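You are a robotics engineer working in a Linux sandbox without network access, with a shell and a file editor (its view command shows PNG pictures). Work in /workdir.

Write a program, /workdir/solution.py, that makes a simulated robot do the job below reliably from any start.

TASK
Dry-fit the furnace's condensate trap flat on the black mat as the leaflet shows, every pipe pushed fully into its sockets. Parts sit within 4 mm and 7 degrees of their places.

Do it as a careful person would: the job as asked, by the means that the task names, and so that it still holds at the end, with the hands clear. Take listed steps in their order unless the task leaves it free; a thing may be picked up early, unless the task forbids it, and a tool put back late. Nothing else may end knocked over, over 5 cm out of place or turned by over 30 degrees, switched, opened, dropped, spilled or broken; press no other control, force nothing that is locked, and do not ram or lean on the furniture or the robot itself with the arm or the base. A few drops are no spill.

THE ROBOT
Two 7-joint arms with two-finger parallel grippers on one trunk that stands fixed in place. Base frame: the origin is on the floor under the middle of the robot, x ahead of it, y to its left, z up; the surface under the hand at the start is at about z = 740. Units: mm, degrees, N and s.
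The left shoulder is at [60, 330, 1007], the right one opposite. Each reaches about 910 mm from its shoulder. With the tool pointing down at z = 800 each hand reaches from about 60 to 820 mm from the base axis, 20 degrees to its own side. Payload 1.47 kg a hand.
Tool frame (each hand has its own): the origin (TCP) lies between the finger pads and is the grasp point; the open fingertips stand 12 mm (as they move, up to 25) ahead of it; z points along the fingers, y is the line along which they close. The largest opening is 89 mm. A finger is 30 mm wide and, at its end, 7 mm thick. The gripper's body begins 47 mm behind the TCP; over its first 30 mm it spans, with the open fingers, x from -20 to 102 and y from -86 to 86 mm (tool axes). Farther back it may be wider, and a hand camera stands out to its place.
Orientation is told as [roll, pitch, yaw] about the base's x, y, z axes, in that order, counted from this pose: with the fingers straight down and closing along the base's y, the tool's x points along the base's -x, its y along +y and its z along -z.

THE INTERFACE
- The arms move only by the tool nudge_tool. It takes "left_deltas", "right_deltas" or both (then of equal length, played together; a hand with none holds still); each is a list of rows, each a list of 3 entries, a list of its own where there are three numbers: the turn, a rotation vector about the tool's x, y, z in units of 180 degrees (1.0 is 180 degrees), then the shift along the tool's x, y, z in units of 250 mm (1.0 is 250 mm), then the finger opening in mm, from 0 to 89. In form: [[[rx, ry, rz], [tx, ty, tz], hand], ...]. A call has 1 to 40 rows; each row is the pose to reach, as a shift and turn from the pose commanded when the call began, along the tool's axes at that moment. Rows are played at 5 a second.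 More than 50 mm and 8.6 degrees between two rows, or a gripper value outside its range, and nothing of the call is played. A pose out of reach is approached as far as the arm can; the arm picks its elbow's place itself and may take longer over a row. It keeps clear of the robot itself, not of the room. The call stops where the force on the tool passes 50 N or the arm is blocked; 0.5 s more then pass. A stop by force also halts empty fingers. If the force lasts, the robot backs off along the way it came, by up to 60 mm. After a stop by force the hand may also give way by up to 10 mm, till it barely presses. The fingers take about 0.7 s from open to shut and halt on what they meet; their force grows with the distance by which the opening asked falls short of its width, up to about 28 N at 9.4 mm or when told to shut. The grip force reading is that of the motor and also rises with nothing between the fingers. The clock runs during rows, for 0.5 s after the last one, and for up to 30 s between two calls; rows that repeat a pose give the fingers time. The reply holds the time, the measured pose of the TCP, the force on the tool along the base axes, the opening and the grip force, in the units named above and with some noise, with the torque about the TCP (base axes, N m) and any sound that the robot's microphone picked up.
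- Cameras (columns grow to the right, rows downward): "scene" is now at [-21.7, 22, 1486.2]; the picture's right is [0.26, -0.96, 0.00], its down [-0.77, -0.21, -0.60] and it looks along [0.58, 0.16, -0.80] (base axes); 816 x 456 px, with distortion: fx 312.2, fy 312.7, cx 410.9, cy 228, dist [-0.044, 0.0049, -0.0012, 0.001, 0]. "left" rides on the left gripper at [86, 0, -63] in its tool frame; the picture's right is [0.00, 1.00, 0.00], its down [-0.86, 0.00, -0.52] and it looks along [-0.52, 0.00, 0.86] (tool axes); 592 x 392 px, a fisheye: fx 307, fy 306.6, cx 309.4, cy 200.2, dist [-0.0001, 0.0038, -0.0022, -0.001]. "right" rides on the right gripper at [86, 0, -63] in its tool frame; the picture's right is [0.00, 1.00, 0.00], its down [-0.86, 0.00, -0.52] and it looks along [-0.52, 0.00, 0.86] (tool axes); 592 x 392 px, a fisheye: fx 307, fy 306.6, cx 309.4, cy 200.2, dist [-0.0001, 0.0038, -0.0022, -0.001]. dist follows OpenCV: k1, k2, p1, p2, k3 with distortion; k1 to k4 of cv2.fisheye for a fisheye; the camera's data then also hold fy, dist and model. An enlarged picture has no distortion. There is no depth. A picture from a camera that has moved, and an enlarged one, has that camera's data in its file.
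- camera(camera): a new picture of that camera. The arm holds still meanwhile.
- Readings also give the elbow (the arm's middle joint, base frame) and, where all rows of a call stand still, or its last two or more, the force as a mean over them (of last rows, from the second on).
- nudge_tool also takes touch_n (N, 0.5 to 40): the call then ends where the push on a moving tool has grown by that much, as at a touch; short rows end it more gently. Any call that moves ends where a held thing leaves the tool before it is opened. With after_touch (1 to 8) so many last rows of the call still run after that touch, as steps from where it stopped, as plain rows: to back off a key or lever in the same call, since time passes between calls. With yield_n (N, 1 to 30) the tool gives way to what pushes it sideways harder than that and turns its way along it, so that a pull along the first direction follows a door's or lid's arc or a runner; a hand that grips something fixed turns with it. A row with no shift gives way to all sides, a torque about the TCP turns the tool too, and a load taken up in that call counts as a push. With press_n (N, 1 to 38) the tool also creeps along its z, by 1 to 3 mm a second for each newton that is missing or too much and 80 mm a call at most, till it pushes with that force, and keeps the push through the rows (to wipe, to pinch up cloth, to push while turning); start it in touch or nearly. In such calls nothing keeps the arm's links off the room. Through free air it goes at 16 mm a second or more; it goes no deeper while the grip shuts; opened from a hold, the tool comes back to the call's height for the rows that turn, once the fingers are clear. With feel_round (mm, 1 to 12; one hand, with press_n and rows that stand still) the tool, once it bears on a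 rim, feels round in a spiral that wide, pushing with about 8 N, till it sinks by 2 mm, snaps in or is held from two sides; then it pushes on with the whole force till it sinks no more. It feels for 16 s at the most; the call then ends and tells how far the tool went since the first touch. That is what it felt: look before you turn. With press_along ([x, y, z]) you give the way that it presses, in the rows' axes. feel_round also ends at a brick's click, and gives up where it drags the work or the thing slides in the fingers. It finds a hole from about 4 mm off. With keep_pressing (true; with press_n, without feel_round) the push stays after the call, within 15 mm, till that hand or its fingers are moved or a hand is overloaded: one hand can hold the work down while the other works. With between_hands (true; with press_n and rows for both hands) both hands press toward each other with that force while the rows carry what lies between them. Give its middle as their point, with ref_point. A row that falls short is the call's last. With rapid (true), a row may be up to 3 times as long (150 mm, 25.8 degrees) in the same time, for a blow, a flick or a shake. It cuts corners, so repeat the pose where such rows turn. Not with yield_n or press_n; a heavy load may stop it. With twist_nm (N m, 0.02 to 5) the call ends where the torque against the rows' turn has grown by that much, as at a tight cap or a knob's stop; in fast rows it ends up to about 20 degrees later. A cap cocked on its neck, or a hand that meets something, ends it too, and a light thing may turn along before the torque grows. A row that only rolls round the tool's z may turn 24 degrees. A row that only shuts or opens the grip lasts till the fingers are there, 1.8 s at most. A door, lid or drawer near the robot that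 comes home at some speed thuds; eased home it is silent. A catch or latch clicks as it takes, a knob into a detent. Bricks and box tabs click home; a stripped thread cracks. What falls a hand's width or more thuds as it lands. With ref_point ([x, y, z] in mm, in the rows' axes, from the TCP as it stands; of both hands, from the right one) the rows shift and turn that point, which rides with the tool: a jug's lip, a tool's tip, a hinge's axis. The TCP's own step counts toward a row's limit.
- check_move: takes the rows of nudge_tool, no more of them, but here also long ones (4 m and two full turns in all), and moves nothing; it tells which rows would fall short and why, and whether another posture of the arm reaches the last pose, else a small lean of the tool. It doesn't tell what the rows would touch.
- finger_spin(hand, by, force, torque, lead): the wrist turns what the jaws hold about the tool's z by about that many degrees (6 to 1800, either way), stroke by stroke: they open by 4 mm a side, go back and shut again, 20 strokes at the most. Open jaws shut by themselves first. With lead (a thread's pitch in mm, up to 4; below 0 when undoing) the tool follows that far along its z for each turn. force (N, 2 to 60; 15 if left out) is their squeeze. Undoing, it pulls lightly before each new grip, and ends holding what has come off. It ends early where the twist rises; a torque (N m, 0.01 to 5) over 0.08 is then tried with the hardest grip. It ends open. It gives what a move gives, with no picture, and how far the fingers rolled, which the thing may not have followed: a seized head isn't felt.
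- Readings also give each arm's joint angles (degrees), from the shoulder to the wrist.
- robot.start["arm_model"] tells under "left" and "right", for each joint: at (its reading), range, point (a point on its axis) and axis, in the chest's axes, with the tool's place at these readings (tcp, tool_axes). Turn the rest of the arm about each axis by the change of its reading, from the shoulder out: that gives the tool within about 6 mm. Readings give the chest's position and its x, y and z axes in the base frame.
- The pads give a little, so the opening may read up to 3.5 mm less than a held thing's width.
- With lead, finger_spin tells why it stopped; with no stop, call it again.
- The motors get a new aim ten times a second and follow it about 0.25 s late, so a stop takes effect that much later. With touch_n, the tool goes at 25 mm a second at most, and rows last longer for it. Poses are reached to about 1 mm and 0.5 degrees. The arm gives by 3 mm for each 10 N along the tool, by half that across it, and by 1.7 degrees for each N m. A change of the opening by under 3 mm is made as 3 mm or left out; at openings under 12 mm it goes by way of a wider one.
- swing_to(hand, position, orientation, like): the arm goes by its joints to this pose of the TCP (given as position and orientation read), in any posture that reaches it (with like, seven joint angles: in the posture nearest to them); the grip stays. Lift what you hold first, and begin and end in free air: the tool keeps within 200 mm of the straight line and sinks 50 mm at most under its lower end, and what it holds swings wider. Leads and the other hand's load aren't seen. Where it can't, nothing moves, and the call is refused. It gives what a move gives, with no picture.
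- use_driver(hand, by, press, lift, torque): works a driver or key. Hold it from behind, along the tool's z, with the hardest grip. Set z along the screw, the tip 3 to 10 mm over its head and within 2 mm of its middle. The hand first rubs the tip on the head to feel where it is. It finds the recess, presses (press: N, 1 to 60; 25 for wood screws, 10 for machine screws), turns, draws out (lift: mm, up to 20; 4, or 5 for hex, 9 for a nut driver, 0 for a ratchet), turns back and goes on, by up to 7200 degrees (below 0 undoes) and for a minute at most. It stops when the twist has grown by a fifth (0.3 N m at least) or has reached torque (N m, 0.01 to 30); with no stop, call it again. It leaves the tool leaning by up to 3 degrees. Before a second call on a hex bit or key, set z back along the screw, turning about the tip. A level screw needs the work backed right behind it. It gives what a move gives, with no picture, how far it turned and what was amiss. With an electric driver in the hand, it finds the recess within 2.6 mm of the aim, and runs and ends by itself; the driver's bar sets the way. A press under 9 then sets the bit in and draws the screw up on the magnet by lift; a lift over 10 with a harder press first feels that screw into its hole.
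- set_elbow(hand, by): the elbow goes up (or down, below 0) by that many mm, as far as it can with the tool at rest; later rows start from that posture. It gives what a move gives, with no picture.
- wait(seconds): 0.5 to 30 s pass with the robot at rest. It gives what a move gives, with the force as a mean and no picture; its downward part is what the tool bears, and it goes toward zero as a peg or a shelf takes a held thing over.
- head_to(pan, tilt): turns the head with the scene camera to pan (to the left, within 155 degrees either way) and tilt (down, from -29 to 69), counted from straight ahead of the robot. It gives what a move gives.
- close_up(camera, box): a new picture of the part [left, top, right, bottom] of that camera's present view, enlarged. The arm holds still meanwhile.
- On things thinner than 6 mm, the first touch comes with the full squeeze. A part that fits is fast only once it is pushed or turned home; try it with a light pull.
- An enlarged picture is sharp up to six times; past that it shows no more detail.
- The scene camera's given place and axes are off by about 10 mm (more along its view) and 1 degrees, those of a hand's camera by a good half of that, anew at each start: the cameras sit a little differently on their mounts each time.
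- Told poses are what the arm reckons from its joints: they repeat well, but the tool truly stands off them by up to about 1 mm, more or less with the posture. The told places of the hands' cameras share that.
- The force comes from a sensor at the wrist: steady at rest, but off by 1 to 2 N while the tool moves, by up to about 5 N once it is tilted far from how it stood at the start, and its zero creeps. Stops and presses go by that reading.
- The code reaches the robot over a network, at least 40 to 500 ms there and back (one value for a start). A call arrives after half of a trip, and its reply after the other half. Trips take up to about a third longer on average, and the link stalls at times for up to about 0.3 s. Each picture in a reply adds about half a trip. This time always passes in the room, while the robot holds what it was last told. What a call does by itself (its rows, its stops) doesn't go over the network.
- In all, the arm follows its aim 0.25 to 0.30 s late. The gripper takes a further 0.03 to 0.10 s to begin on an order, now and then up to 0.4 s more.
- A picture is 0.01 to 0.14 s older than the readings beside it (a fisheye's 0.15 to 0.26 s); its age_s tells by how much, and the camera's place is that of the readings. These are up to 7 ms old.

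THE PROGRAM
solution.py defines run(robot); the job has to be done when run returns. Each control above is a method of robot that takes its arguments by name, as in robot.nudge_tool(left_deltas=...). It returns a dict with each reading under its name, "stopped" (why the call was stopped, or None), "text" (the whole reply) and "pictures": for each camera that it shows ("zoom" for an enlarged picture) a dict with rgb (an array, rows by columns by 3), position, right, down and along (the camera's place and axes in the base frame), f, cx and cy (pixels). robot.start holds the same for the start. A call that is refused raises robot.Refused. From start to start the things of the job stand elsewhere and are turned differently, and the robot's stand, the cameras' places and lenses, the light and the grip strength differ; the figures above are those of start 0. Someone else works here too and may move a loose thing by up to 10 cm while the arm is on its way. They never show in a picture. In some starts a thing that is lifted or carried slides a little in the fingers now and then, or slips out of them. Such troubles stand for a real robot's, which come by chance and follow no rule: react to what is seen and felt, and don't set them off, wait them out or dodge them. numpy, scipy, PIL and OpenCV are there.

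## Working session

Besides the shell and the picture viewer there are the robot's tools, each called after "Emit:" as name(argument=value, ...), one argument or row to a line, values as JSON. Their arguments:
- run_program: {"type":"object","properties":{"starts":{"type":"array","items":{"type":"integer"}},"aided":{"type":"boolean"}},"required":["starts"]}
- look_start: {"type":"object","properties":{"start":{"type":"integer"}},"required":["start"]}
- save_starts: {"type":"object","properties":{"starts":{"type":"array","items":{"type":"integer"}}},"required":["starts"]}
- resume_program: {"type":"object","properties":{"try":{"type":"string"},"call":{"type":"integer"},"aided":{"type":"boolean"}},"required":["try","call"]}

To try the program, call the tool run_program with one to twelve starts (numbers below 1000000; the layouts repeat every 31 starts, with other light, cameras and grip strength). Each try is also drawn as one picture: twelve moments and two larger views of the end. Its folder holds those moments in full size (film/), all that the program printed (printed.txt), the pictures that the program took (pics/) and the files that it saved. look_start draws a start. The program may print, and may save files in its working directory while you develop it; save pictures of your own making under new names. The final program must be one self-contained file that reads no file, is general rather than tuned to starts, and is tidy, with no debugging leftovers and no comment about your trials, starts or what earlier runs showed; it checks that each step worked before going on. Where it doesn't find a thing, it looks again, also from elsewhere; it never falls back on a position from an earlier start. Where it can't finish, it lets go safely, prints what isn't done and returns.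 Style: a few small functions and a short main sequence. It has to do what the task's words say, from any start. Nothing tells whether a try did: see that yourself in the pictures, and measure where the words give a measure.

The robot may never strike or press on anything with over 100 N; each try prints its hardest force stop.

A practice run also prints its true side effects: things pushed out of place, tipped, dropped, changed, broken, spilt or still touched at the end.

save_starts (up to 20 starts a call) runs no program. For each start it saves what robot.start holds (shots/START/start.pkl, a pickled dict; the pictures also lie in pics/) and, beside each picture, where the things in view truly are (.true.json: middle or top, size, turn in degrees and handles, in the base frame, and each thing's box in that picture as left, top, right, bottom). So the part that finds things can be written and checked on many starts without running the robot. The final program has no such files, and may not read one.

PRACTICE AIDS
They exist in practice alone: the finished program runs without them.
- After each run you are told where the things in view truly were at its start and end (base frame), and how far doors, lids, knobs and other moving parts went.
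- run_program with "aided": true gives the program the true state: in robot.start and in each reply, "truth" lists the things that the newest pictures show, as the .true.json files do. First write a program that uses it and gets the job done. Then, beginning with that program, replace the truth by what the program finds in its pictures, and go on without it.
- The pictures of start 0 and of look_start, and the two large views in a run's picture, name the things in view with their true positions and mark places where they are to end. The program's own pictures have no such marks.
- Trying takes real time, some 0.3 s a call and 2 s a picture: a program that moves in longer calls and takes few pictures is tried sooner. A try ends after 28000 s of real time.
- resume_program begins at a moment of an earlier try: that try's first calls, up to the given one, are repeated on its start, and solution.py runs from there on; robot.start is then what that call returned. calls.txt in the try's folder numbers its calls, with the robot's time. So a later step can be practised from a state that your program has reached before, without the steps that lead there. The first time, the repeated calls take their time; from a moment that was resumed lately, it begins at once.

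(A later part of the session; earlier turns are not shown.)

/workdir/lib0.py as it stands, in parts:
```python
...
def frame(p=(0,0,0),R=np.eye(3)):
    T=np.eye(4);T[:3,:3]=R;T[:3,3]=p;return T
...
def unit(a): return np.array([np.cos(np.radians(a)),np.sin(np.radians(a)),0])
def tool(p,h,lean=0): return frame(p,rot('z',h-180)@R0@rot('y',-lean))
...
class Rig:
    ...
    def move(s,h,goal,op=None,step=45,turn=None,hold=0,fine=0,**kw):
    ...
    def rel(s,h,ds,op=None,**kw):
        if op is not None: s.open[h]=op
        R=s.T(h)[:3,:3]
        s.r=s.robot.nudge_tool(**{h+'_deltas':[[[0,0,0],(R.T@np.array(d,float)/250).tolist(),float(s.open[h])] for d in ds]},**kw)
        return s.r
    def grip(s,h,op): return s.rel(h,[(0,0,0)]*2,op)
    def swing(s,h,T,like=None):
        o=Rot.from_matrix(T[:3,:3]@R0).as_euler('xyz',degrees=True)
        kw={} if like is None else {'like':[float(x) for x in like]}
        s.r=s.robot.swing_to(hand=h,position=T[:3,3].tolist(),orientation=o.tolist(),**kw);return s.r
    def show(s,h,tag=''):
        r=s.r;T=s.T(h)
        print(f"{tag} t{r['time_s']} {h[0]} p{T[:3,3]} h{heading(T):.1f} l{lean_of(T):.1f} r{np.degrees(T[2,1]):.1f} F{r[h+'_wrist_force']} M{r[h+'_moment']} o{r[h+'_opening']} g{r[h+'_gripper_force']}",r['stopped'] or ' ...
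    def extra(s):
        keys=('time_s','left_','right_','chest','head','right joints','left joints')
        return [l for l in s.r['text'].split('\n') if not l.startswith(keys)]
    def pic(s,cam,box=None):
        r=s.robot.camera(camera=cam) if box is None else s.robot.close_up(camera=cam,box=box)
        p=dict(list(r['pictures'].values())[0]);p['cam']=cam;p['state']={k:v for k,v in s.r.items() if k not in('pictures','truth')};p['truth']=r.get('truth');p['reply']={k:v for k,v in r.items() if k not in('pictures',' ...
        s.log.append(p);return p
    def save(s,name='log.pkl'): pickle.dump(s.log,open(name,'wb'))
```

```bash
cd /workdir; cut -c1-260 runs/004_start2/printed.txt | head -64; ls runs/004_start2 runs/004_start2/pics; cat > tmp/mont.py <<'E'
import sys,cv2,numpy as np
def mont(files,out,cols=2,w=None):
    ims=[cv2.imread(f) if isinstance(f,str) else f for f in files]
    if w: ims=[cv2.resize(i,(w,int(i.shape[0]*w/i.shape[1])),interpolation=cv2.INTER_AREA) for i in ims]
    W=max(i.shape[1] for i in ims)
    rows=[]
    for k in range(0,len(ims),cols):
        r=ims[k:k+cols];H=max(i.shape[0] for i in r)
        R=np.zeros((H,W*cols,3),np.uint8)
        for j,i in enumerate(r): R[:i.shape[0],j*W:j*W+i.shape[1]]=i
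        rows.append(R)
    cv2.imwrite(out,np.vstack(rows))
if __name__=='__main__': mont(sys.argv[3:],'/workdir/tmp/m.png',int(sys.argv[1]),int(sys.argv[2]) or None)
E
python3 tmp/mont.py 2 592 $(ls runs/004_start2/pics/*.png | tail -n +4)
```

```text
/workdir/runs/004_start2 True
 t3.0 r p[ 379.6 -150.   900. ] h180.1 l-0.0 r0.0 F[0.1, 0.2, 0.2] M[-0.04, 0.02, 0.0] o88.8 g0.2 
op89 t5.1 r p[ 380.7 -149.7  776.1] h180.0 l-0.0 r0.0 F[-0.1, 0.1, 0.0] M[-0.03, -0.01, 0.01] o88.8 g0.0 
  touch t11.1 r p[ 380.8 -149.3  752.3] h180.1 l-0.0 r0.0 F[-0.2, 0.2, 0.0] M[-0.03, -0.01, 0.0] o88.8 g0.1 stopped in row 26 (right hand): the force on the tool changed by as much as was asked; the commanded pose now lies on the row's line, as far along as th
  rest t12.4 r p[ 380.8 -149.3  752.3] h180.1 l-0.0 r0.0 F[-0.2, 0.3, 0.3] M[-0.05, -0.02, 0.01] o88.8 g0.3 
op70 t15.1 r p[ 381.2 -149.7  776.9] h179.6 l0.1 r0.1 F[-0.1, 0.1, 0.0] M[-0.01, -0.02, 0.0] o70.0 g0.1 
  touch t20.1 r p[ 380.7 -149.3  758.8] h179.6 l0.1 r0.0 F[0.2, 0.1, 0.6] M[-0.02, 0.0, 0.02] o70.0 g0.4 stopped in row 21 (right hand): the force on the tool changed by as much as was asked; the commanded pose now lies on the row's line, as far along as the t
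  rest t21.4 r p[ 380.7 -149.3  758.9] h179.6 l0.1 r0.1 F[0.4, 0.4, 0.5] M[-0.03, 0.03, 0.01] o70.0 g0.0 
op60 t24.1 r p[ 380.5 -149.9  776.5] h180.1 l0.1 r0.1 F[0.1, 0.1, 0.0] M[-0.01, 0.02, 0.01] o60.0 g0.0 
  touch t28.4 r p[ 380.1 -149.7  761.1] h180.1 l0.1 r0.0 F[0.1, 0.1, 0.4] M[-0.01, 0.01, 0.01] o60.0 g0.0 stopped in row 18 (right hand): the force on the tool changed by as much as was asked; the commanded pose now lies on the row's line, as far along as the 
  rest t29.8 r p[ 380.1 -149.8  761.1] h180.1 l0.1 r0.1 F[0.3, 0.4, 0.5] M[-0.05, 0.02, 0.01] o60.0 g0.1 
op53 t32.5 r p[ 380.2 -150.1  775.8] h180.0 l0.1 r0.1 F[0.1, 0.1, -0.1] M[-0.03, 0.02, 0.0] o52.8 g0.1 
  touch t36.5 r p[ 380.1 -149.5  762.4] h180.1 l0.1 r0.1 F[0.2, 0.2, 0.3] M[-0.01, 0.0, 0.01] o52.8 g0.0 stopped in row 16 (right hand): the force on the tool changed by as much as was asked; the commanded pose now lies on the row's line, as far along as the t
  rest t37.8 r p[ 379.9 -149.5  762.4] h180.1 l0.1 r0.1 F[0.2, 0.1, 0.2] M[-0.01, 0.02, 0.01] o52.8 g0.1 
op45 t40.5 r p[ 380.  -150.1  775.8] h180.1 l-0.3 r-0.2 F[-0.1, 0.2, 0.0] M[-0.04, -0.01, 0.0] o44.8 g0.2 
  touch t44.2 r p[ 380.  -149.8  763.6] h180.1 l-0.3 r-0.2 F[0.1, -0.3, 0.3] M[0.02, -0.01, -0.01] o44.8 g0.0 stopped in row 14 (right hand): the force on the tool changed by as much as was asked; the commanded pose now lies on the row's line, as far along as 
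  rest t45.5 r p[ 380.  -149.7  763.6] h180.1 l-0.3 r-0.2 F[0.0, -0.3, 0.1] M[0.03, 0.02, 0.0] o44.8 g0.0 
op33 t48.2 r p[ 380.6 -149.9  776. ] h180.1 l-0.3 r-0.2 F[-0.1, 0.2, -0.3] M[-0.05, -0.01, 0.0] o32.8 g0.0 
  touch t51.6 r p[ 381.1 -149.9  764.9] h180.1 l-0.2 r-0.2 F[0.1, -0.1, 0.3] M[0.0, -0.03, 0.0] o32.8 g0.1 stopped in row 13 (right hand): the force on the tool changed by as much as was asked; the commanded pose now lies on the row's line, as far along as the
  rest t52.8 r p[ 381.  -149.8  764.9] h180.1 l-0.3 r-0.2 F[-0.2, 0.1, 0.1] M[-0.03, -0.03, 0.01] o32.8 g0.1 
op26 t55.5 r p[ 379.4 -150.   776.3] h180.0 l0.3 r0.2 F[0.0, 0.1, 0.2] M[-0.02, 0.01, 0.0] o26.0 g0.0 
  touch t59.0 r p[ 379.9 -150.2  765.4] h180.0 l0.3 r0.1 F[0.2, 0.2, 0.3] M[-0.03, 0.01, 0.01] o26.0 g0.1 stopped in row 13 (right hand): the force on the tool changed by as much as was asked; the commanded pose now lies on the row's line, as far along as the 
  rest t60.2 r p[ 379.8 -150.2  765.4] h180.0 l0.3 r0.2 F[0.1, 0.2, 0.3] M[-0.04, 0.01, 0.01] o26.0 g0.2 
op0 t62.9 r p[ 380.3 -150.2  776.9] h180.0 l0.2 r0.2 F[-0.1, 0.4, 0.2] M[-0.08, 0.0, 0.0] o0.0 g22.7 
  touch t66.5 r p[ 380.8 -149.7  764.4] h180.0 l-0.3 r0.2 F[0.0, 0.0, 0.1] M[-0.01, 0.01, 0.01] o0.0 g22.7 stopped in row 14 (right hand): the force on the tool changed by as much as was asked; the commanded pose now lies on the row's line, as far along as the
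  rest t67.8 r p[ 380.9 -149.6  764.5] h180.0 l-0.3 r0.2 F[0.0, 0.1, 0.1] M[-0.01, 0.0, 0.01] o0.0 g22.4 
real 33.44948196411133
op33 t70.8 r p[ 379.8 -150.3  785.5] h179.8 l15.1 r-0.1 F[0.2, 0.2, -0.1] M[-0.03, 0.02, -0.01] o32.8 g0.0 
  touch t75.5 r p[ 379.7 -150.1  767.9] h179.8 l15.1 r-0.1 F[0.4, 0.2, -0.2] M[-0.02, 0.05, 0.0] o32.8 g0.0 stopped in row 20 (right hand): the force on the tool changed by as much as was asked; the commanded pose now lies on the row's line, as far along as th
  rest t76.8 r p[ 379.8 -150.   767.9] h179.8 l15.1 r-0.1 F[0.4, 0.2, -0.3] M[-0.03, 0.04, -0.01] o32.8 g0.1 
real 44.923394441604614
right (array([  9.58,  -5.61,   9.44, 136.68,  21.26,  45.86,  94.54]), np.float64(3.7279760762727033e-13))
 t93.4 r p[ 450.  -149.8  899.9] h269.9 l15.1 r0.1 F[0.4, 1.0, 0.0] M[-0.17, 0.06, 0.02] o0.0 g22.0 
[8.1, -5.6, 10.9, 136.6, 21.6, 46.0, 94.3] []
left (array([  9.6 ,  -5.55,   9.47, 136.62,  21.24,  45.87,  94.56]), np.float64(9.70489793444532e-14))
 t99.3 l p[449.4 150.  900.3] h90.0 l15.0 r0.1 F[-0.2, -0.2, 0.2] M[0.03, -0.05, 0.0] o88.8 g0.1 
[13.1, -5.7, 6.0, 136.8, 20.9, 45.7, 94.8] []
 t103.9 r p[449.9 -14.7 899.6] h269.9 l15.0 r0.1 F[0.5, 0.7, 0.1] M[-0.11, 0.05, 0.04] o32.8 g0.1 
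[16.2, 5.6, 19.1, 125.3, 15.8, 41.9, 114.1] []
every row is in reach ['stopped', 'text', 'every row is in reach', 'truth', 'pictures']
 t107.1 l p[450.3  99.4 900.2] h89.9 l15.0 r0.1 F[-0.3, 0.1, 0.0] M[-0.03, -0.06, 0.0] o32.8 g0.0 
[15.9, -2.2, 9.7, 133.4, 20.2, 44.0, 101.5] []
every row is in reach ['stopped', 'text', 'every row is in reach', 'truth', 'pictures']
 t109.9 l p[450.2  59.9 900.2] h89.9 l15.0 r0.1 F[0.0, 0.2, 0.1] M[-0.03, -0.01, -0.01] o32.8 g0.1 
[18.2, 1.1, 12.1, 129.9, 18.8, 42.8, 106.9] []
every row is in reach ['stopped', 'text', 'every row is in reach', 'truth', 'pictures']
 t111.6 l p[450.7  46.2 899.9] h90.1 l15.3 r-0.5 F[0.1, 2.7, 0.1] M[-0.28, -0.04, -0.01] o32.8 g0.1 
[18.8, 2.6, 12.7, 128.3, 18.8, 43.0, 108.5] []
every row is in reach ['stopped', 'text', 'every row is in reach', 'truth', 'pictures']
  stopped: stopped in row 1 (left hand): the force on the tool changed by as much as was asked (hand on the other arm); the commanded pose now lies on the row's line, as far along as the tool got
 t113.3 l p[450.9  42.7 900.2] h90.3 l15.6 r-0.3 F[-0.5, 1.4, 0.2] M[-0.16, -0.08, -0.01] o32.8 g0.1 stopped in row 1 (left hand): the force on the tool changed by as much as was asked (hand on the other arm); the commanded pose now lies on the row's line, as 
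[19.0, 2.7, 12.9, 128.2, 18.9, 42.5, 109.0] ["stopped in row 1 (left hand): the force on the tool changed by as much as was asked (hand on the other arm); the commanded pose now lies on the row's line, as far along as the tool got"]
every row is in reach ['stopped', 'text', 'every row is in reach', 'truth', 'pictures']
  stopped: stopped in row 1 (left hand): the force on the tool changed by as much as was asked (hand on the other arm); the commanded pose now lies on the row's line, as far along as the tool got
 t115.1 l p[450.2  41.6 899.5] h90.5 l15.3 r-0.3 F[-0.2, 0.2, -0.1] M[-0.03, -0.05, 0.0] o32.8 g0.0 stopped in row 1 (left hand): the force on the tool changed by as much as was asked (hand on the other arm); the commanded pose now lies on the row's line, as f
[19.1, 2.9, 13.1, 128.2, 18.5, 42.4, 109.7] ["stopped in row 1 (left hand): the force on the tool changed by as much as was asked (hand on the other arm); the commanded pose now lies on the row's line, as far along as the tool got"]
every row is in reach ['stopped', 'text', 'every row is in reach', 'truth', 'pictures']
  stopped: stopped in row 1 (left hand): the force on the tool changed by as much as was asked (hand on the other arm); the commanded pose now lies on the row's line, as far along as the tool got
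 t116.8 l p[450.5  38.3 898.9] h90.3 l15.1 r-0.4 F[-0.2, -0.1, 0.0] M[0.01, -0.05, -0.01] o32.8 g0.0 stopped in row 1 (left hand): the force on the tool changed by as much as was asked (hand on the other arm); the commanded pose now lies on the row's line, as 
[19.3, 3.4, 13.2, 127.6, 18.1, 42.5, 110.2] ["stopped in row 1 (left hand): the force on the tool changed by as much as was asked (hand on the other arm); the commanded pose now lies on the row's line, as far along as the tool got"]
real 63.93136954307556
runs/004_start2:
calls.txt
film
film.png
log.pkl
pics
printed.txt
solution.py

runs/004_start2/pics:
000_left.json
000_left.png
000_right.json
000_right.png
000_scene.json
000_scene.png
052_right.json
052_right.png
054_right.json
054_right.png
056_right.json
056_right.png
059_right.json
059_right.png
081_scene.json
081_scene.png
082_left.json
082_left.png
083_right.json
083_right.png
084_zoom.json
084_zoom.png
```

View /workdir/tmp/m.png

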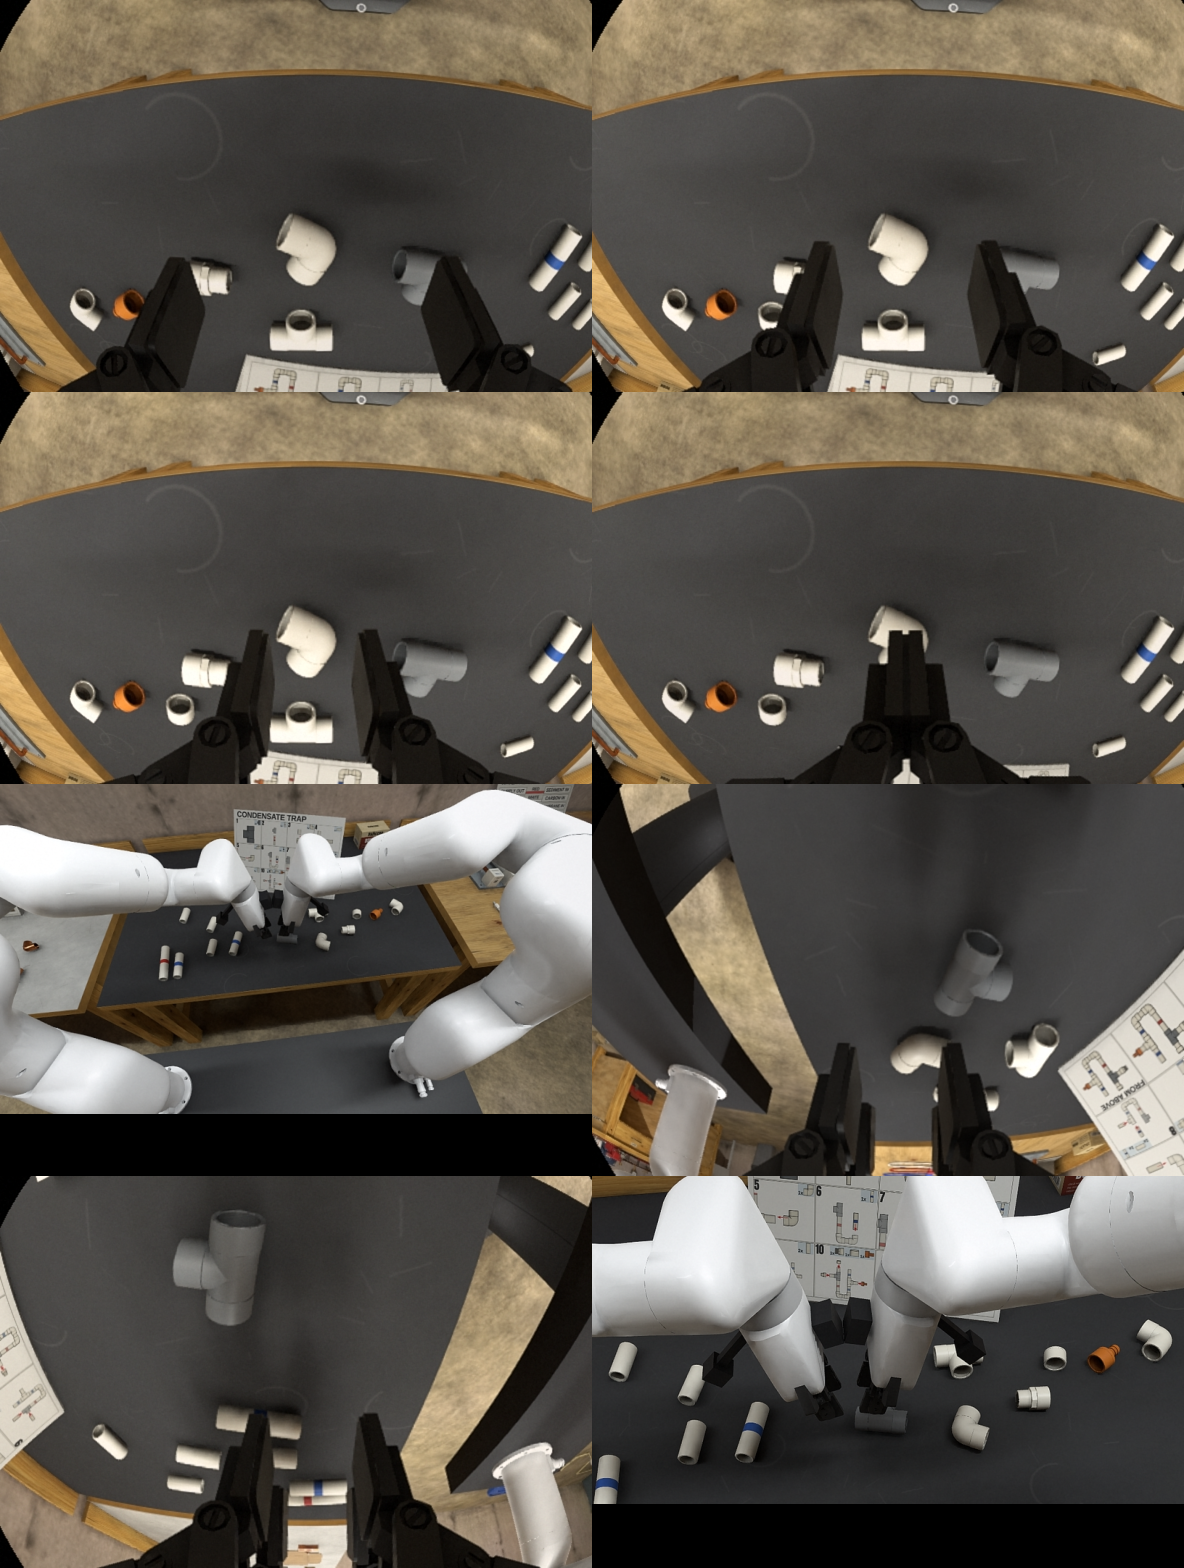

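```bash
cd /workdir; python3 - <<'E'
import cv2, numpy as np
im=cv2.imread('runs/004_start2/pics/084_zoom.png')[60:400,120:600]
im=(255*(im/255.)**0.5).astype(np.uint8)
cv2.imwrite('tmp/m.png',cv2.resize(im,None,fx=2,fy=2,interpolation=cv2.INTER_CUBIC))
E
```

```text
(no output)
```

View /workdir/tmp/m.png

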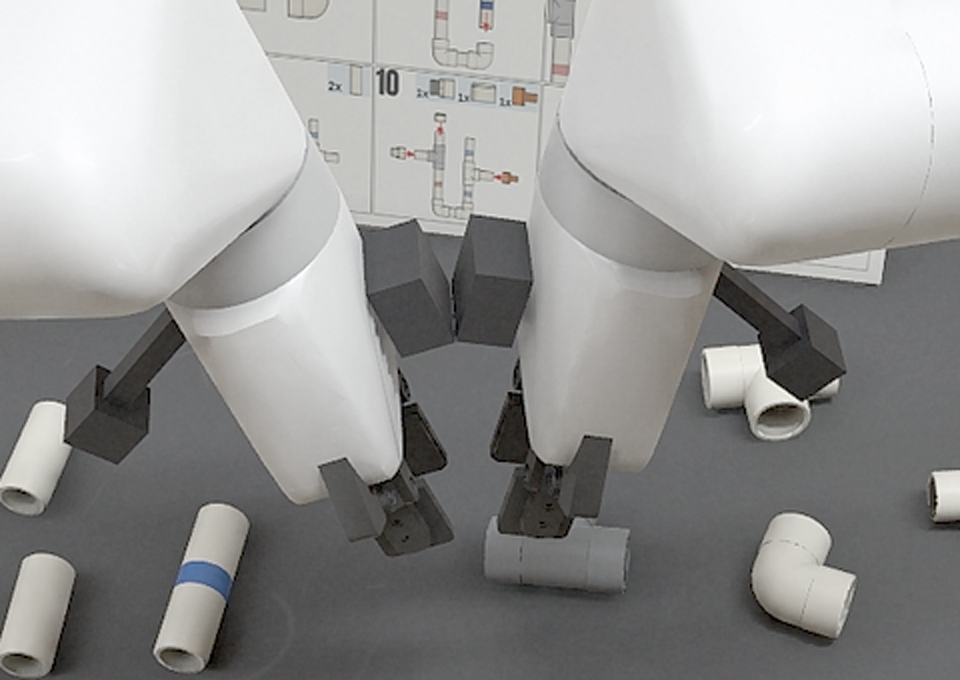

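```bash
cd /workdir; cat >> lib0.py <<'E'
def tip(op): return np.interp(op,[0,26,33,45,53,60,70,89],[25.5,25.4,24.9,23.6,22.4,21.1,18.8,12.3])
def grasp(p,h,lean,w,gap=1.5):
    """p: point on the part's axis between the pads"""
    L=np.radians(lean);z=740+gap+tip(w)*np.cos(L)+15*abs(np.sin(L))
    q=np.array(p,float)+unit(h)*(z-p[2])*np.tan(L);q[2]=z
    return tool(q,h,lean)
def up(T,d): return frame((0,0,d))@T
def sh(T,d): return frame(d)@T
def find(tr,name,near=None):
    c=[t for t in tr if name in t['name']]
    if near is not None: c.sort(key=lambda t:np.hypot(t['centre'][0]-near[0],t['centre'][1]-near[1]))
    return c[0]
def short(tr,near=None,r=200): return '; '.join(f"{t['name'][:12]} {t['centre']} y{t['yaw']} t{t['tilt']}" for t in tr if near is None or np.hypot(t['centre'][0]-near[0],t['centre'][1]-near[1])<r)
E
cat > exp.py <<'E'
def run(robot):
    g=Rig(robot); tr=robot.start['truth']
    g.swing('right',tool((450,-150,900),270,15),[9.6,-5.6,9.4,136.7,21.3,45.9,94.5])
    g.swing('left',tool((450,250,900),90,15),[9.6,-5.6,9.4,136.7,21.3,45.9,94.5])
    t=find(tr,'grey');c=np.array(t['centre'])-9.8*unit(t['yaw']);c[2]=756.7
    h=t['yaw']-90;T=grasp(c+35*unit(h),h,15,33)
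    g.move('right',up(T,60),op=48);g.pic('right');g.move('right',T,touch_n=8,fine=1);g.show('right','at');g.pic('right')
    g.grip('right',0);g.show('right','gripped');g.pic('right')
    g.move('right',up(T,50));g.show('right','lifted');g.pic('right')
    G=np.array([380,-40,756.7]);T=grasp(G+35*unit(270),270,15,33)
    g.move('right',up(T,50));g.move('right',T,fine=1);g.show('right','placed');print(short(g.pic('right')['truth'],G))
    t=find(tr,'long');c=np.array(t['centre']);c[2]=753.3;h=t['yaw']+90
    T=grasp(c,h,15,26)
    g.move('left',up(T,60),op=40);g.move('left',T,touch_n=8,fine=1);g.show('left','at')
    g.grip('left',0);g.show('left','gripped');g.move('left',up(T,60));g.show('left','lifted');g.pic('left')
    P=G+(36+6+65)*unit(90);P[2]=753.3;T=up(grasp(P,90,15,26),3.4)
    g.move('left',up(T,50));g.move('left',T,fine=1);g.show('left','staged');g.show('right')
    print(short(g.pic('left')['truth'],G));g.pic('right');g.pic('left',[230,200,390,360]);g.pic('right',[230,200,390,360])
    for k in range(16):
        g.rel('left',[(0,-1,0),(0,-2,0),(0,-2,0)]);g.show('left',str(k));g.show('right','     ');print(g.extra(),end='')
        if abs(g.r['left_wrist_force'][1])>38: break
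    print(short(g.pic('left')['truth'],G));g.pic('right');g.pic('scene',[330,200,480,330])
    g.save()
E
cat lib0.py exp.py > solution.py
```

```text
(no output)
```

Emit:
run_program(
  starts=[2],
  aided=true,
)

```text
start 2: the program ran to its end; ended at 69 s after 47 calls; force stops 0; side effects: ct tee is still touched; ct drop is still touched; picture: runs/005_start2/film.png
truly, at the start (base frame, mm): grey trap tee middle [514.0, -33.0, 757.0], turned -14.0 degrees; long drain pipe middle [459.0, 397.0, 753.0], turned -84.0 degrees; trap elbow middle [474.0, -154.0, 757.0], turned -118.0 degrees; short drain pipe middle [608.0, 244.0, 753.0], turned -105.0 degrees; trap elbow middle [606.0, -473.0, 757.0], turned 42.0 degrees; medium drain pipe middle [442.0, 347.0, 753.0], turned -87.0 degrees; white trap tee middle [606.0, -161.0, 757.0], turned -180.0 degrees; medium drain pipe middle [510.0, 154.0, 753.0], turned -104.0 degrees; short drain pipe middle [503.0, 238.0, 753.0], turned -99.0 degrees; hose barb middle [583.0, -387.0, 757.0], turned -56.0 degrees; short drain pipe middle [670.0, 354.0, 753.0], turned -98.0 degrees; cleanout cap middle [589.0, -308.0, 757.0], turned -104.0 degrees; short drain pipe middle [749.0, 222.0, 753.0], turned 7.0 degrees; threaded adapter middle [516.0, -255.0, 757.0], turned -94.0 degrees
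truly, at the end (base frame, mm): grey trap tee middle [390.0, -44.0, 757.0], turned 0.0 degrees; long drain pipe middle [380.0, 38.0, 756.0], turned 0.0 degrees; trap elbow middle [474.0, -154.0, 757.0], turned -118.0 degrees; short drain pipe middle [608.0, 244.0, 753.0], turned -105.0 degrees; medium drain pipe middle [442.0, 347.0, 753.0], turned -87.0 degrees; white trap tee middle [606.0, -161.0, 757.0], turned -180.0 degrees; medium drain pipe middle [510.0, 154.0, 753.0], turned -104.0 degrees; cleanout cap middle [589.0, -308.0, 757.0], turned -104.0 degrees; short drain pipe middle [749.0, 222.0, 753.0], turned 7.0 degrees
0.4] M[-0.06, 0.03, -0.11] o33.2 g28.1 
[]5 t52.8 l p[380.   59.8 773.8] h89.9 l15.1 r-0.1 F[-2.4, 0.9, -1.6] M[0.07, -0.03, -0.12] o26.0 g28.4 
      t52.8 r p[380.4 -78.5 769.8] h269.9 l14.9 r-0.2 F[2.2, 0.2, 0.6] M[-0.06, 0.01, -0.14] o33.2 g28.3 
[]6 t54.3 l p[380.2  57.6 774.2] h89.8 l15.1 r-0.1 F[-2.7, 1.0, -2.3] M[0.06, -0.02, -0.13] o26.0 g28.0 
      t54.3 r p[380.4 -78.4 770. ] h269.9 l14.9 r-0.2 F[2.7, 0.0, 1.3] M[-0.01, 0.04, -0.16] o33.2 g27.9 
[]7 t55.8 l p[379.9  55.8 774.1] h89.8 l15.1 r-0.1 F[-2.5, 0.7, -1.8] M[0.09, -0.02, -0.13] o26.0 g27.9 
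      t55.8 r p[380.4 -78.4 769.9] h269.9 l14.9 r-0.2 F[2.6, 0.3, 1.0] M[-0.07, 0.04, -0.16] o33.2 g27.6 
[]8 t57.2 l p[380.3  53.6 773.9] h89.9 l15.1 r-0.1 F[-2.3, 0.6, -2.0] M[0.08, -0.01, -0.12] o26.0 g27.8 
      t57.2 r p[380.3 -78.3 769.9] h269.9 l14.9 r-0.2 F[2.6, 0.4, 1.0] M[-0.04, 0.05, -0.14] o33.2 g27.5 
[]9 t58.7 l p[380.2  51.4 773.9] h89.8 l15.2 r0.0 F[-2.4, 0.4, -1.5] M[0.08, -0.01, -0.12] o26.0 g27.9 
      t58.7 r p[380.4 -78.4 769.9] h269.9 l14.9 r-0.2 F[2.6, 0.5, 0.8] M[-0.06, 0.04, -0.15] o33.2 g27.8 
[]10 t60.1 l p[379.8  49.6 774.1] h89.9 l15.2 r-0.0 F[-2.1, 0.2, -1.6] M[0.04, 0.0, -0.11] o26.0 g27.9 
      t60.1 r p[380.2 -78.2 769.8] h269.9 l14.9 r-0.2 F[2.3, 0.8, 0.9] M[-0.05, 0.03, -0.12] o33.2 g27.9 
[]11 t61.6 l p[380.1  47.4 774.1] h89.9 l15.1 r-0.1 F[-2.5, 0.7, -1.9] M[0.06, 0.0, -0.11] o26.0 g28.1 
      t61.6 r p[380.5 -78.4 770. ] h269.9 l14.9 r-0.2 F[2.7, 0.5, 1.1] M[-0.08, 0.05, -0.15] o33.2 g27.9 
[]12 t63.1 l p[380.   46.3 773.7] h89.9 l15.1 r-0.1 F[-2.3, 1.7, -2.0] M[0.08, 0.01, -0.09] o26.0 g27.8 
      t63.1 r p[380.3 -78.9 769.7] h269.8 l14.8 r-0.2 F[2.6, -0.5, 1.1] M[-0.11, 0.05, -0.15] o33.2 g27.7 
[]13 t64.6 l p[380.4  45.  773.6] h90.0 l15.0 r-0.1 F[-2.7, 3.4, -1.7] M[0.09, -0.03, -0.07] o26.0 g27.8 
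      t64.6 r p[380.5 -79.8 769.3] h269.7 l14.8 r-0.2 F[2.7, -2.2, 0.8] M[-0.11, 0.04, -0.18] o33.2 g27.9 
[]14 t66.0 l p[380.4  44.3 773.5] h90.0 l15.0 r-0.1 F[-2.7, 5.2, -1.1] M[0.06, -0.03, -0.07] o26.0 g27.9 
      t66.0 r p[380.4 -80.5 769.2] h269.7 l14.8 r-0.1 F[2.7, -3.3, 0.8] M[-0.13, 0.05, -0.18] o33.2 g28.2 
[]15 t67.5 l p[380.6  43.6 773.4] h90.0 l15.0 r-0.2 F[-3.1, 7.3, -0.1] M[0.08, -0.02, -0.07] o26.0 g27.9 
      t67.5 r p[380.6 -81.4 769.4] h269.6 l14.8 r-0.1 F[2.8, -4.9, 1.0] M[-0.09, 0.08, -0.21] o33.2 g27.9 
[]grey trap te [390.0, -43.0, 757.0] y0.0 t0; long drain p [381.0, 39.0, 756.0] y0.0 t90; trap elbow [474.0, -154.0, 757.0] y-118.0 t0
```

```bash
cd /workdir; d=$(ls -d runs/* | tail -1); cut -c1-330 $d/printed.txt; python3 tmp/mont.py 3 480 $(ls $d/pics/*.png | tail -n +4)
```

```text
at t17.6 r p[495.8 -67.4 769.2] h255.5 l15.3 r0.3 F[0.4, 1.0, -0.2] M[-0.15, 0.04, 0.0] o48.4 g0.2 
gripped t19.5 r p[495.7 -67.4 769. ] h255.5 l15.3 r0.3 F[0.2, 1.0, -0.1] M[-0.16, 0.02, 0.0] o33.2 g28.1 
lifted t21.1 r p[494.5 -67.6 819.4] h255.9 l14.7 r-0.2 F[0.4, 0.5, -0.6] M[-0.1, 0.06, 0.02] o33.2 g27.9 
placed t25.6 r p[379.9 -78.3 769.8] h269.9 l14.6 r-0.1 F[0.4, 0.8, -0.6] M[-0.14, 0.05, 0.02] o33.2 g28.3 
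grey trap te [389.0, -40.0, 757.0] y1.0 t1; trap elbow [474.0, -154.0, 757.0] y-118.0 t0
at t33.6 l p[463.8 398.  770.1] h6.1 l14.6 r-0.1 F[-0.1, -0.4, 0.3] M[0.06, -0.02, -0.01] o40.0 g0.0 
gripped t35.0 l p[463.8 398.  770.1] h6.1 l14.6 r-0.1 F[-0.3, -0.3, 0.1] M[0.03, -0.04, 0.0] o26.0 g28.1 
lifted t36.3 l p[463.  397.6 829.8] h6.1 l14.9 r-0.1 F[0.1, -0.1, 0.0] M[0.0, 0.0, -0.01] o26.0 g28.1 
staged t42.4 l p[380.7  70.8 774.9] h90.0 l15.3 r0.0 F[-0.4, -0.2, -0.2] M[0.02, -0.07, 0.01] o26.0 g27.6 
 t42.4 r p[380.  -78.1 769.7] h269.9 l14.6 r-0.1 F[0.4, 0.8, -0.4] M[-0.13, 0.06, 0.03] o33.2 g28.5 
grey trap te [389.0, -40.0, 757.0] y1.0 t1; long drain p [381.0, 66.0, 758.0] y0.0 t91; trap elbow [474.0, -154.0, 757.0] y-118.0 t0
0 t45.6 l p[380.5  68.8 774.4] h90.0 l15.3 r0.0 F[-0.4, 0.0, -0.5] M[0.0, -0.07, 0.0] o26.0 g27.8 
      t45.6 r p[380.  -78.2 769.7] h269.9 l14.6 r-0.1 F[0.4, 0.8, -0.6] M[-0.13, 0.06, 0.02] o33.2 g27.9 
[]1 t47.0 l p[380.4  67.  774.2] h90.0 l15.3 r0.0 F[-0.3, -0.2, -0.5] M[0.01, -0.06, 0.0] o26.0 g27.7 
      t47.0 r p[380.  -78.2 769.7] h269.9 l14.6 r-0.1 F[0.4, 0.9, -0.4] M[-0.16, 0.06, 0.02] o33.2 g27.4 
[]2 t48.5 l p[380.1  65.2 774. ] h90.0 l15.3 r0.0 F[-0.3, 0.0, -0.5] M[0.0, -0.06, 0.0] o26.0 g27.9 
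      t48.5 r p[380.  -78.1 769.7] h269.9 l14.6 r-0.1 F[0.4, 0.9, -0.5] M[-0.14, 0.07, 0.02] o33.2 g28.8 
[]3 t49.9 l p[380.1  63.7 774.2] h90.0 l15.1 r0.0 F[-0.9, 1.2, -1.2] M[0.06, -0.03, -0.04] o26.0 g28.4 
      t49.9 r p[380.3 -78.4 770.2] h269.7 l14.7 r-0.2 F[0.9, -0.4, 0.2] M[-0.05, 0.02, -0.05] o33.2 g28.0 
[]4 t51.4 l p[380.1  61.3 773.5] h89.8 l15.2 r-0.1 F[-1.9, -0.4, -1.2] M[0.05, 0.0, -0.13] o26.0 g28.0 
      t51.4 r p[380.4 -77.9 769.9] h-90.0 l14.9 r-0.2 F[2.1, 1.3, 0.4] M[-0.06, 0.03, -0.11] o33.2 g28.1 
[]5 t52.8 l p[380.   59.8 773.8] h89.9 l15.1 r-0.1 F[-2.4, 0.9, -1.6] M[0.07, -0.03, -0.12] o26.0 g28.4 
      t52.8 r p[380.4 -78.5 769.8] h269.9 l14.9 r-0.2 F[2.2, 0.2, 0.6] M[-0.06, 0.01, -0.14] o33.2 g28.3 
[]6 t54.3 l p[380.2  57.6 774.2] h89.8 l15.1 r-0.1 F[-2.7, 1.0, -2.3] M[0.06, -0.02, -0.13] o26.0 g28.0 
      t54.3 r p[380.4 -78.4 770. ] h269.9 l14.9 r-0.2 F[2.7, 0.0, 1.3] M[-0.01, 0.04, -0.16] o33.2 g27.9 
[]7 t55.8 l p[379.9  55.8 774.1] h89.8 l15.1 r-0.1 F[-2.5, 0.7, -1.8] M[0.09, -0.02, -0.13] o26.0 g27.9 
      t55.8 r p[380.4 -78.4 769.9] h269.9 l14.9 r-0.2 F[2.6, 0.3, 1.0] M[-0.07, 0.04, -0.16] o33.2 g27.6 
[]8 t57.2 l p[380.3  53.6 773.9] h89.9 l15.1 r-0.1 F[-2.3, 0.6, -2.0] M[0.08, -0.01, -0.12] o26.0 g27.8 
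      t57.2 r p[380.3 -78.3 769.9] h269.9 l14.9 r-0.2 F[2.6, 0.4, 1.0] M[-0.04, 0.05, -0.14] o33.2 g27.5 
[]9 t58.7 l p[380.2  51.4 773.9] h89.8 l15.2 r0.0 F[-2.4, 0.4, -1.5] M[0.08, -0.01, -0.12] o26.0 g27.9 
      t58.7 r p[380.4 -78.4 769.9] h269.9 l14.9 r-0.2 F[2.6, 0.5, 0.8] M[-0.06, 0.04, -0.15] o33.2 g27.8 
[]10 t60.1 l p[379.8  49.6 774.1] h89.9 l15.2 r-0.0 F[-2.1, 0.2, -1.6] M[0.04, 0.0, -0.11] o26.0 g27.9 
      t60.1 r p[380.2 -78.2 769.8] h269.9 l14.9 r-0.2 F[2.3, 0.8, 0.9] M[-0.05, 0.03, -0.12] o33.2 g27.9 
[]11 t61.6 l p[380.1  47.4 774.1] h89.9 l15.1 r-0.1 F[-2.5, 0.7, -1.9] M[0.06, 0.0, -0.11] o26.0 g28.1 
      t61.6 r p[380.5 -78.4 770. ] h269.9 l14.9 r-0.2 F[2.7, 0.5, 1.1] M[-0.08, 0.05, -0.15] o33.2 g27.9 
[]12 t63.1 l p[380.   46.3 773.7] h89.9 l15.1 r-0.1 F[-2.3, 1.7, -2.0] M[0.08, 0.01, -0.09] o26.0 g27.8 
      t63.1 r p[380.3 -78.9 769.7] h269.8 l14.8 r-0.2 F[2.6, -0.5, 1.1] M[-0.11, 0.05, -0.15] o33.2 g27.7 
[]13 t64.6 l p[380.4  45.  773.6] h90.0 l15.0 r-0.1 F[-2.7, 3.4, -1.7] M[0.09, -0.03, -0.07] o26.0 g27.8 
      t64.6 r p[380.5 -79.8 769.3] h269.7 l14.8 r-0.2 F[2.7, -2.2, 0.8] M[-0.11, 0.04, -0.18] o33.2 g27.9 
[]14 t66.0 l p[380.4  44.3 773.5] h90.0 l15.0 r-0.1 F[-2.7, 5.2, -1.1] M[0.06, -0.03, -0.07] o26.0 g27.9 
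      t66.0 r p[380.4 -80.5 769.2] h269.7 l14.8 r-0.1 F[2.7, -3.3, 0.8] M[-0.13, 0.05, -0.18] o33.2 g28.2 
[]15 t67.5 l p[380.6  43.6 773.4] h90.0 l15.0 r-0.2 F[-3.1, 7.3, -0.1] M[0.08, -0.02, -0.07] o26.0 g27.9 
      t67.5 r p[380.6 -81.4 769.4] h269.6 l14.8 r-0.1 F[2.8, -4.9, 1.0] M[-0.09, 0.08, -0.21] o33.2 g27.9 
[]grey trap te [390.0, -43.0, 757.0] y0.0 t0; long drain p [381.0, 39.0, 756.0] y0.0 t90; trap elbow [474.0, -154.0, 757.0] y-118.0 t0
```

View /workdir/tmp/m.png

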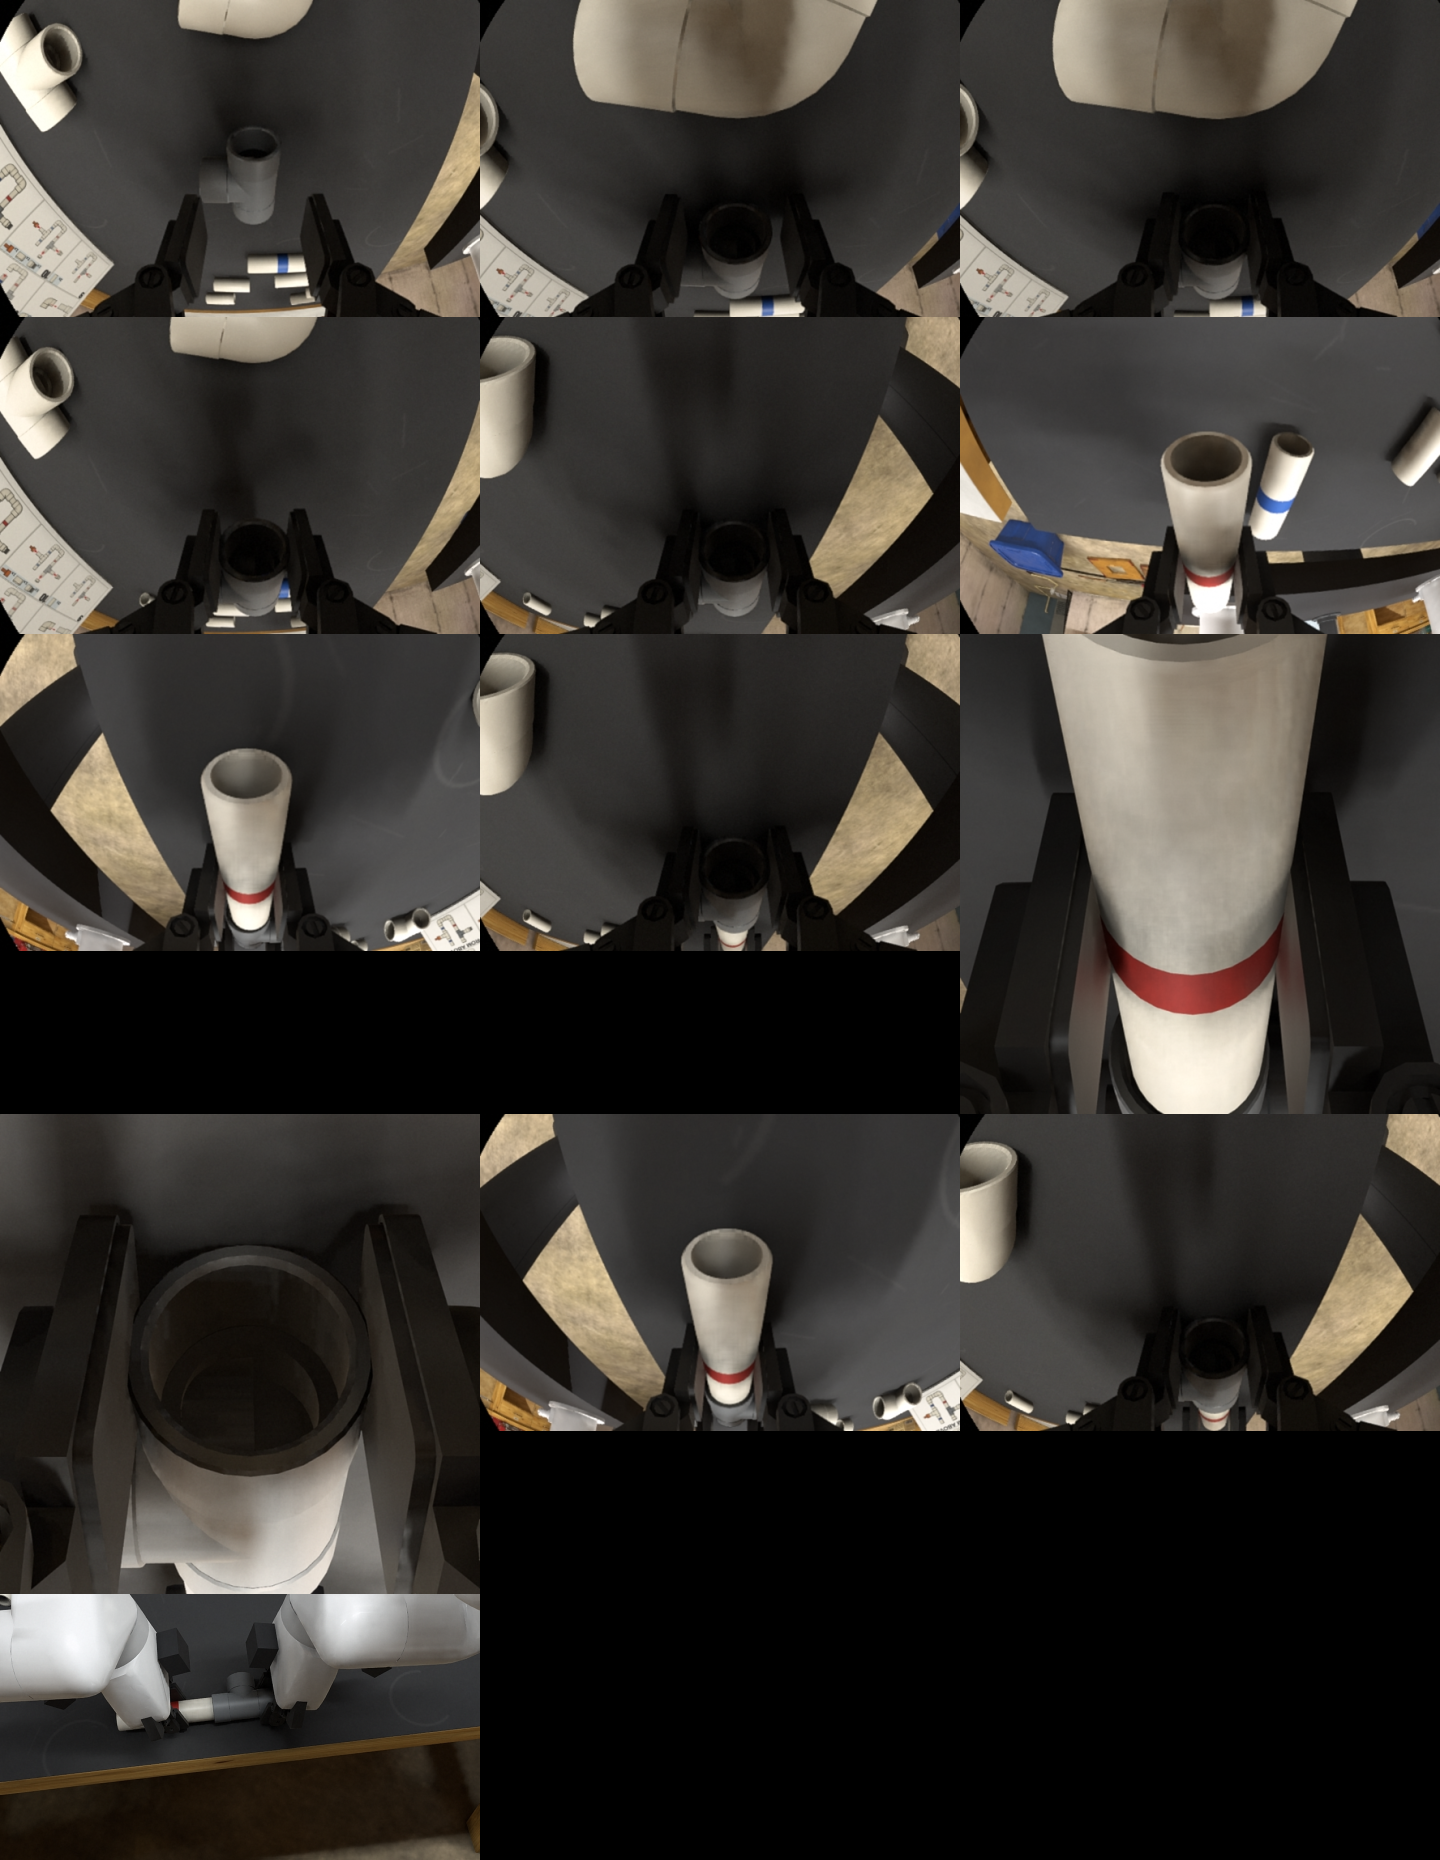

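```bash
cd /workdir; tail -4 runs/005_start2/calls.txt; cat >> lib0.py <<'E'
_log=open('log.txt','w')
def print(*a,**k):
    import builtins; builtins.print(*a,**k,file=_log); _log.flush()
def both(g,tag=''):
    r=g.r;print(tag,'L',r['left_position'],r['left_wrist_force'],'R',r['right_position'],r['right_wrist_force'],'d %.1f'%np.linalg.norm(np.array(r['left_position'])-r['right_position']),[e[:150] for e in g.extra()] or '')
E
cat > exp.py <<'E'
def run(robot):
    g=Rig(robot); G=(380,0)
    for k in range(22):
        g.rel('left',[(0,-1,0),(0,-2,0),(0,-2,0)]);both(g,k)
        if k%4==3: print(short(g.pic('left')['truth'],G,90))
        if abs(g.r['left_wrist_force'][1])>40: break
    print(short(g.pic('left')['truth'],G,90))
    for k in range(16):
        g.rel('left',[(0,2,0),(0,4,0),(0,4,0)]);both(g,k)
        if k%4==3: print(short(g.pic('left')['truth'],G,90))
    g.save()
E
cat lib0.py exp.py > solution.py
```

```text
44 67.5 s nudge_tool
45 67.8 s camera
46 68.2 s camera
47 68.7 s close_up
```

Emit:
resume_program(
  try="005_start2",
  call=47,
  aided=true,
)

```text
start 2: the program ran to its end; ended at 129 s after 48 calls; force stops 0; side effects: ct tee is still touched; ct drop is still touched; picture: runs/006_start2/film.png
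truly, at the start (base frame, mm): grey trap tee middle [514.0, -33.0, 757.0], turned -14.0 degrees; long drain pipe middle [459.0, 397.0, 753.0], turned -84.0 degrees; trap elbow middle [474.0, -154.0, 757.0], turned -118.0 degrees; short drain pipe middle [608.0, 244.0, 753.0], turned -105.0 degrees; trap elbow middle [606.0, -473.0, 757.0], turned 42.0 degrees; medium drain pipe middle [442.0, 347.0, 753.0], turned -87.0 degrees; white trap tee middle [606.0, -161.0, 757.0], turned -180.0 degrees; medium drain pipe middle [510.0, 154.0, 753.0], turned -104.0 degrees; short drain pipe middle [503.0, 238.0, 753.0], turned -99.0 degrees; hose barb middle [583.0, -387.0, 757.0], turned -56.0 degrees; short drain pipe middle [670.0, 354.0, 753.0], turned -98.0 degrees; cleanout cap middle [589.0, -308.0, 757.0], turned -104.0 degrees; short drain pipe middle [749.0, 222.0, 753.0], turned 7.0 degrees; threaded adapter middle [516.0, -255.0, 757.0], turned -94.0 degrees
truly, at the end (base frame, mm): grey trap tee middle [390.0, -41.0, 758.0], turned 0.0 degrees; long drain pipe middle [380.0, 68.0, 759.0], turned 0.0 degrees; trap elbow middle [474.0, -154.0, 757.0], turned -118.0 degrees; short drain pipe middle [608.0, 244.0, 753.0], turned -105.0 degrees; medium drain pipe middle [442.0, 347.0, 753.0], turned -87.0 degrees; white trap tee middle [606.0, -161.0, 757.0], turned -180.0 degrees; medium drain pipe middle [510.0, 154.0, 753.0], turned -104.0 degrees; short drain pipe middle [670.0, 354.0, 753.0], turned -98.0 degrees; cleanout cap middle [589.0, -308.0, 757.0], turned -104.0 degrees; short drain pipe middle [749.0, 222.0, 753.0], turned 7.0 degrees
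```

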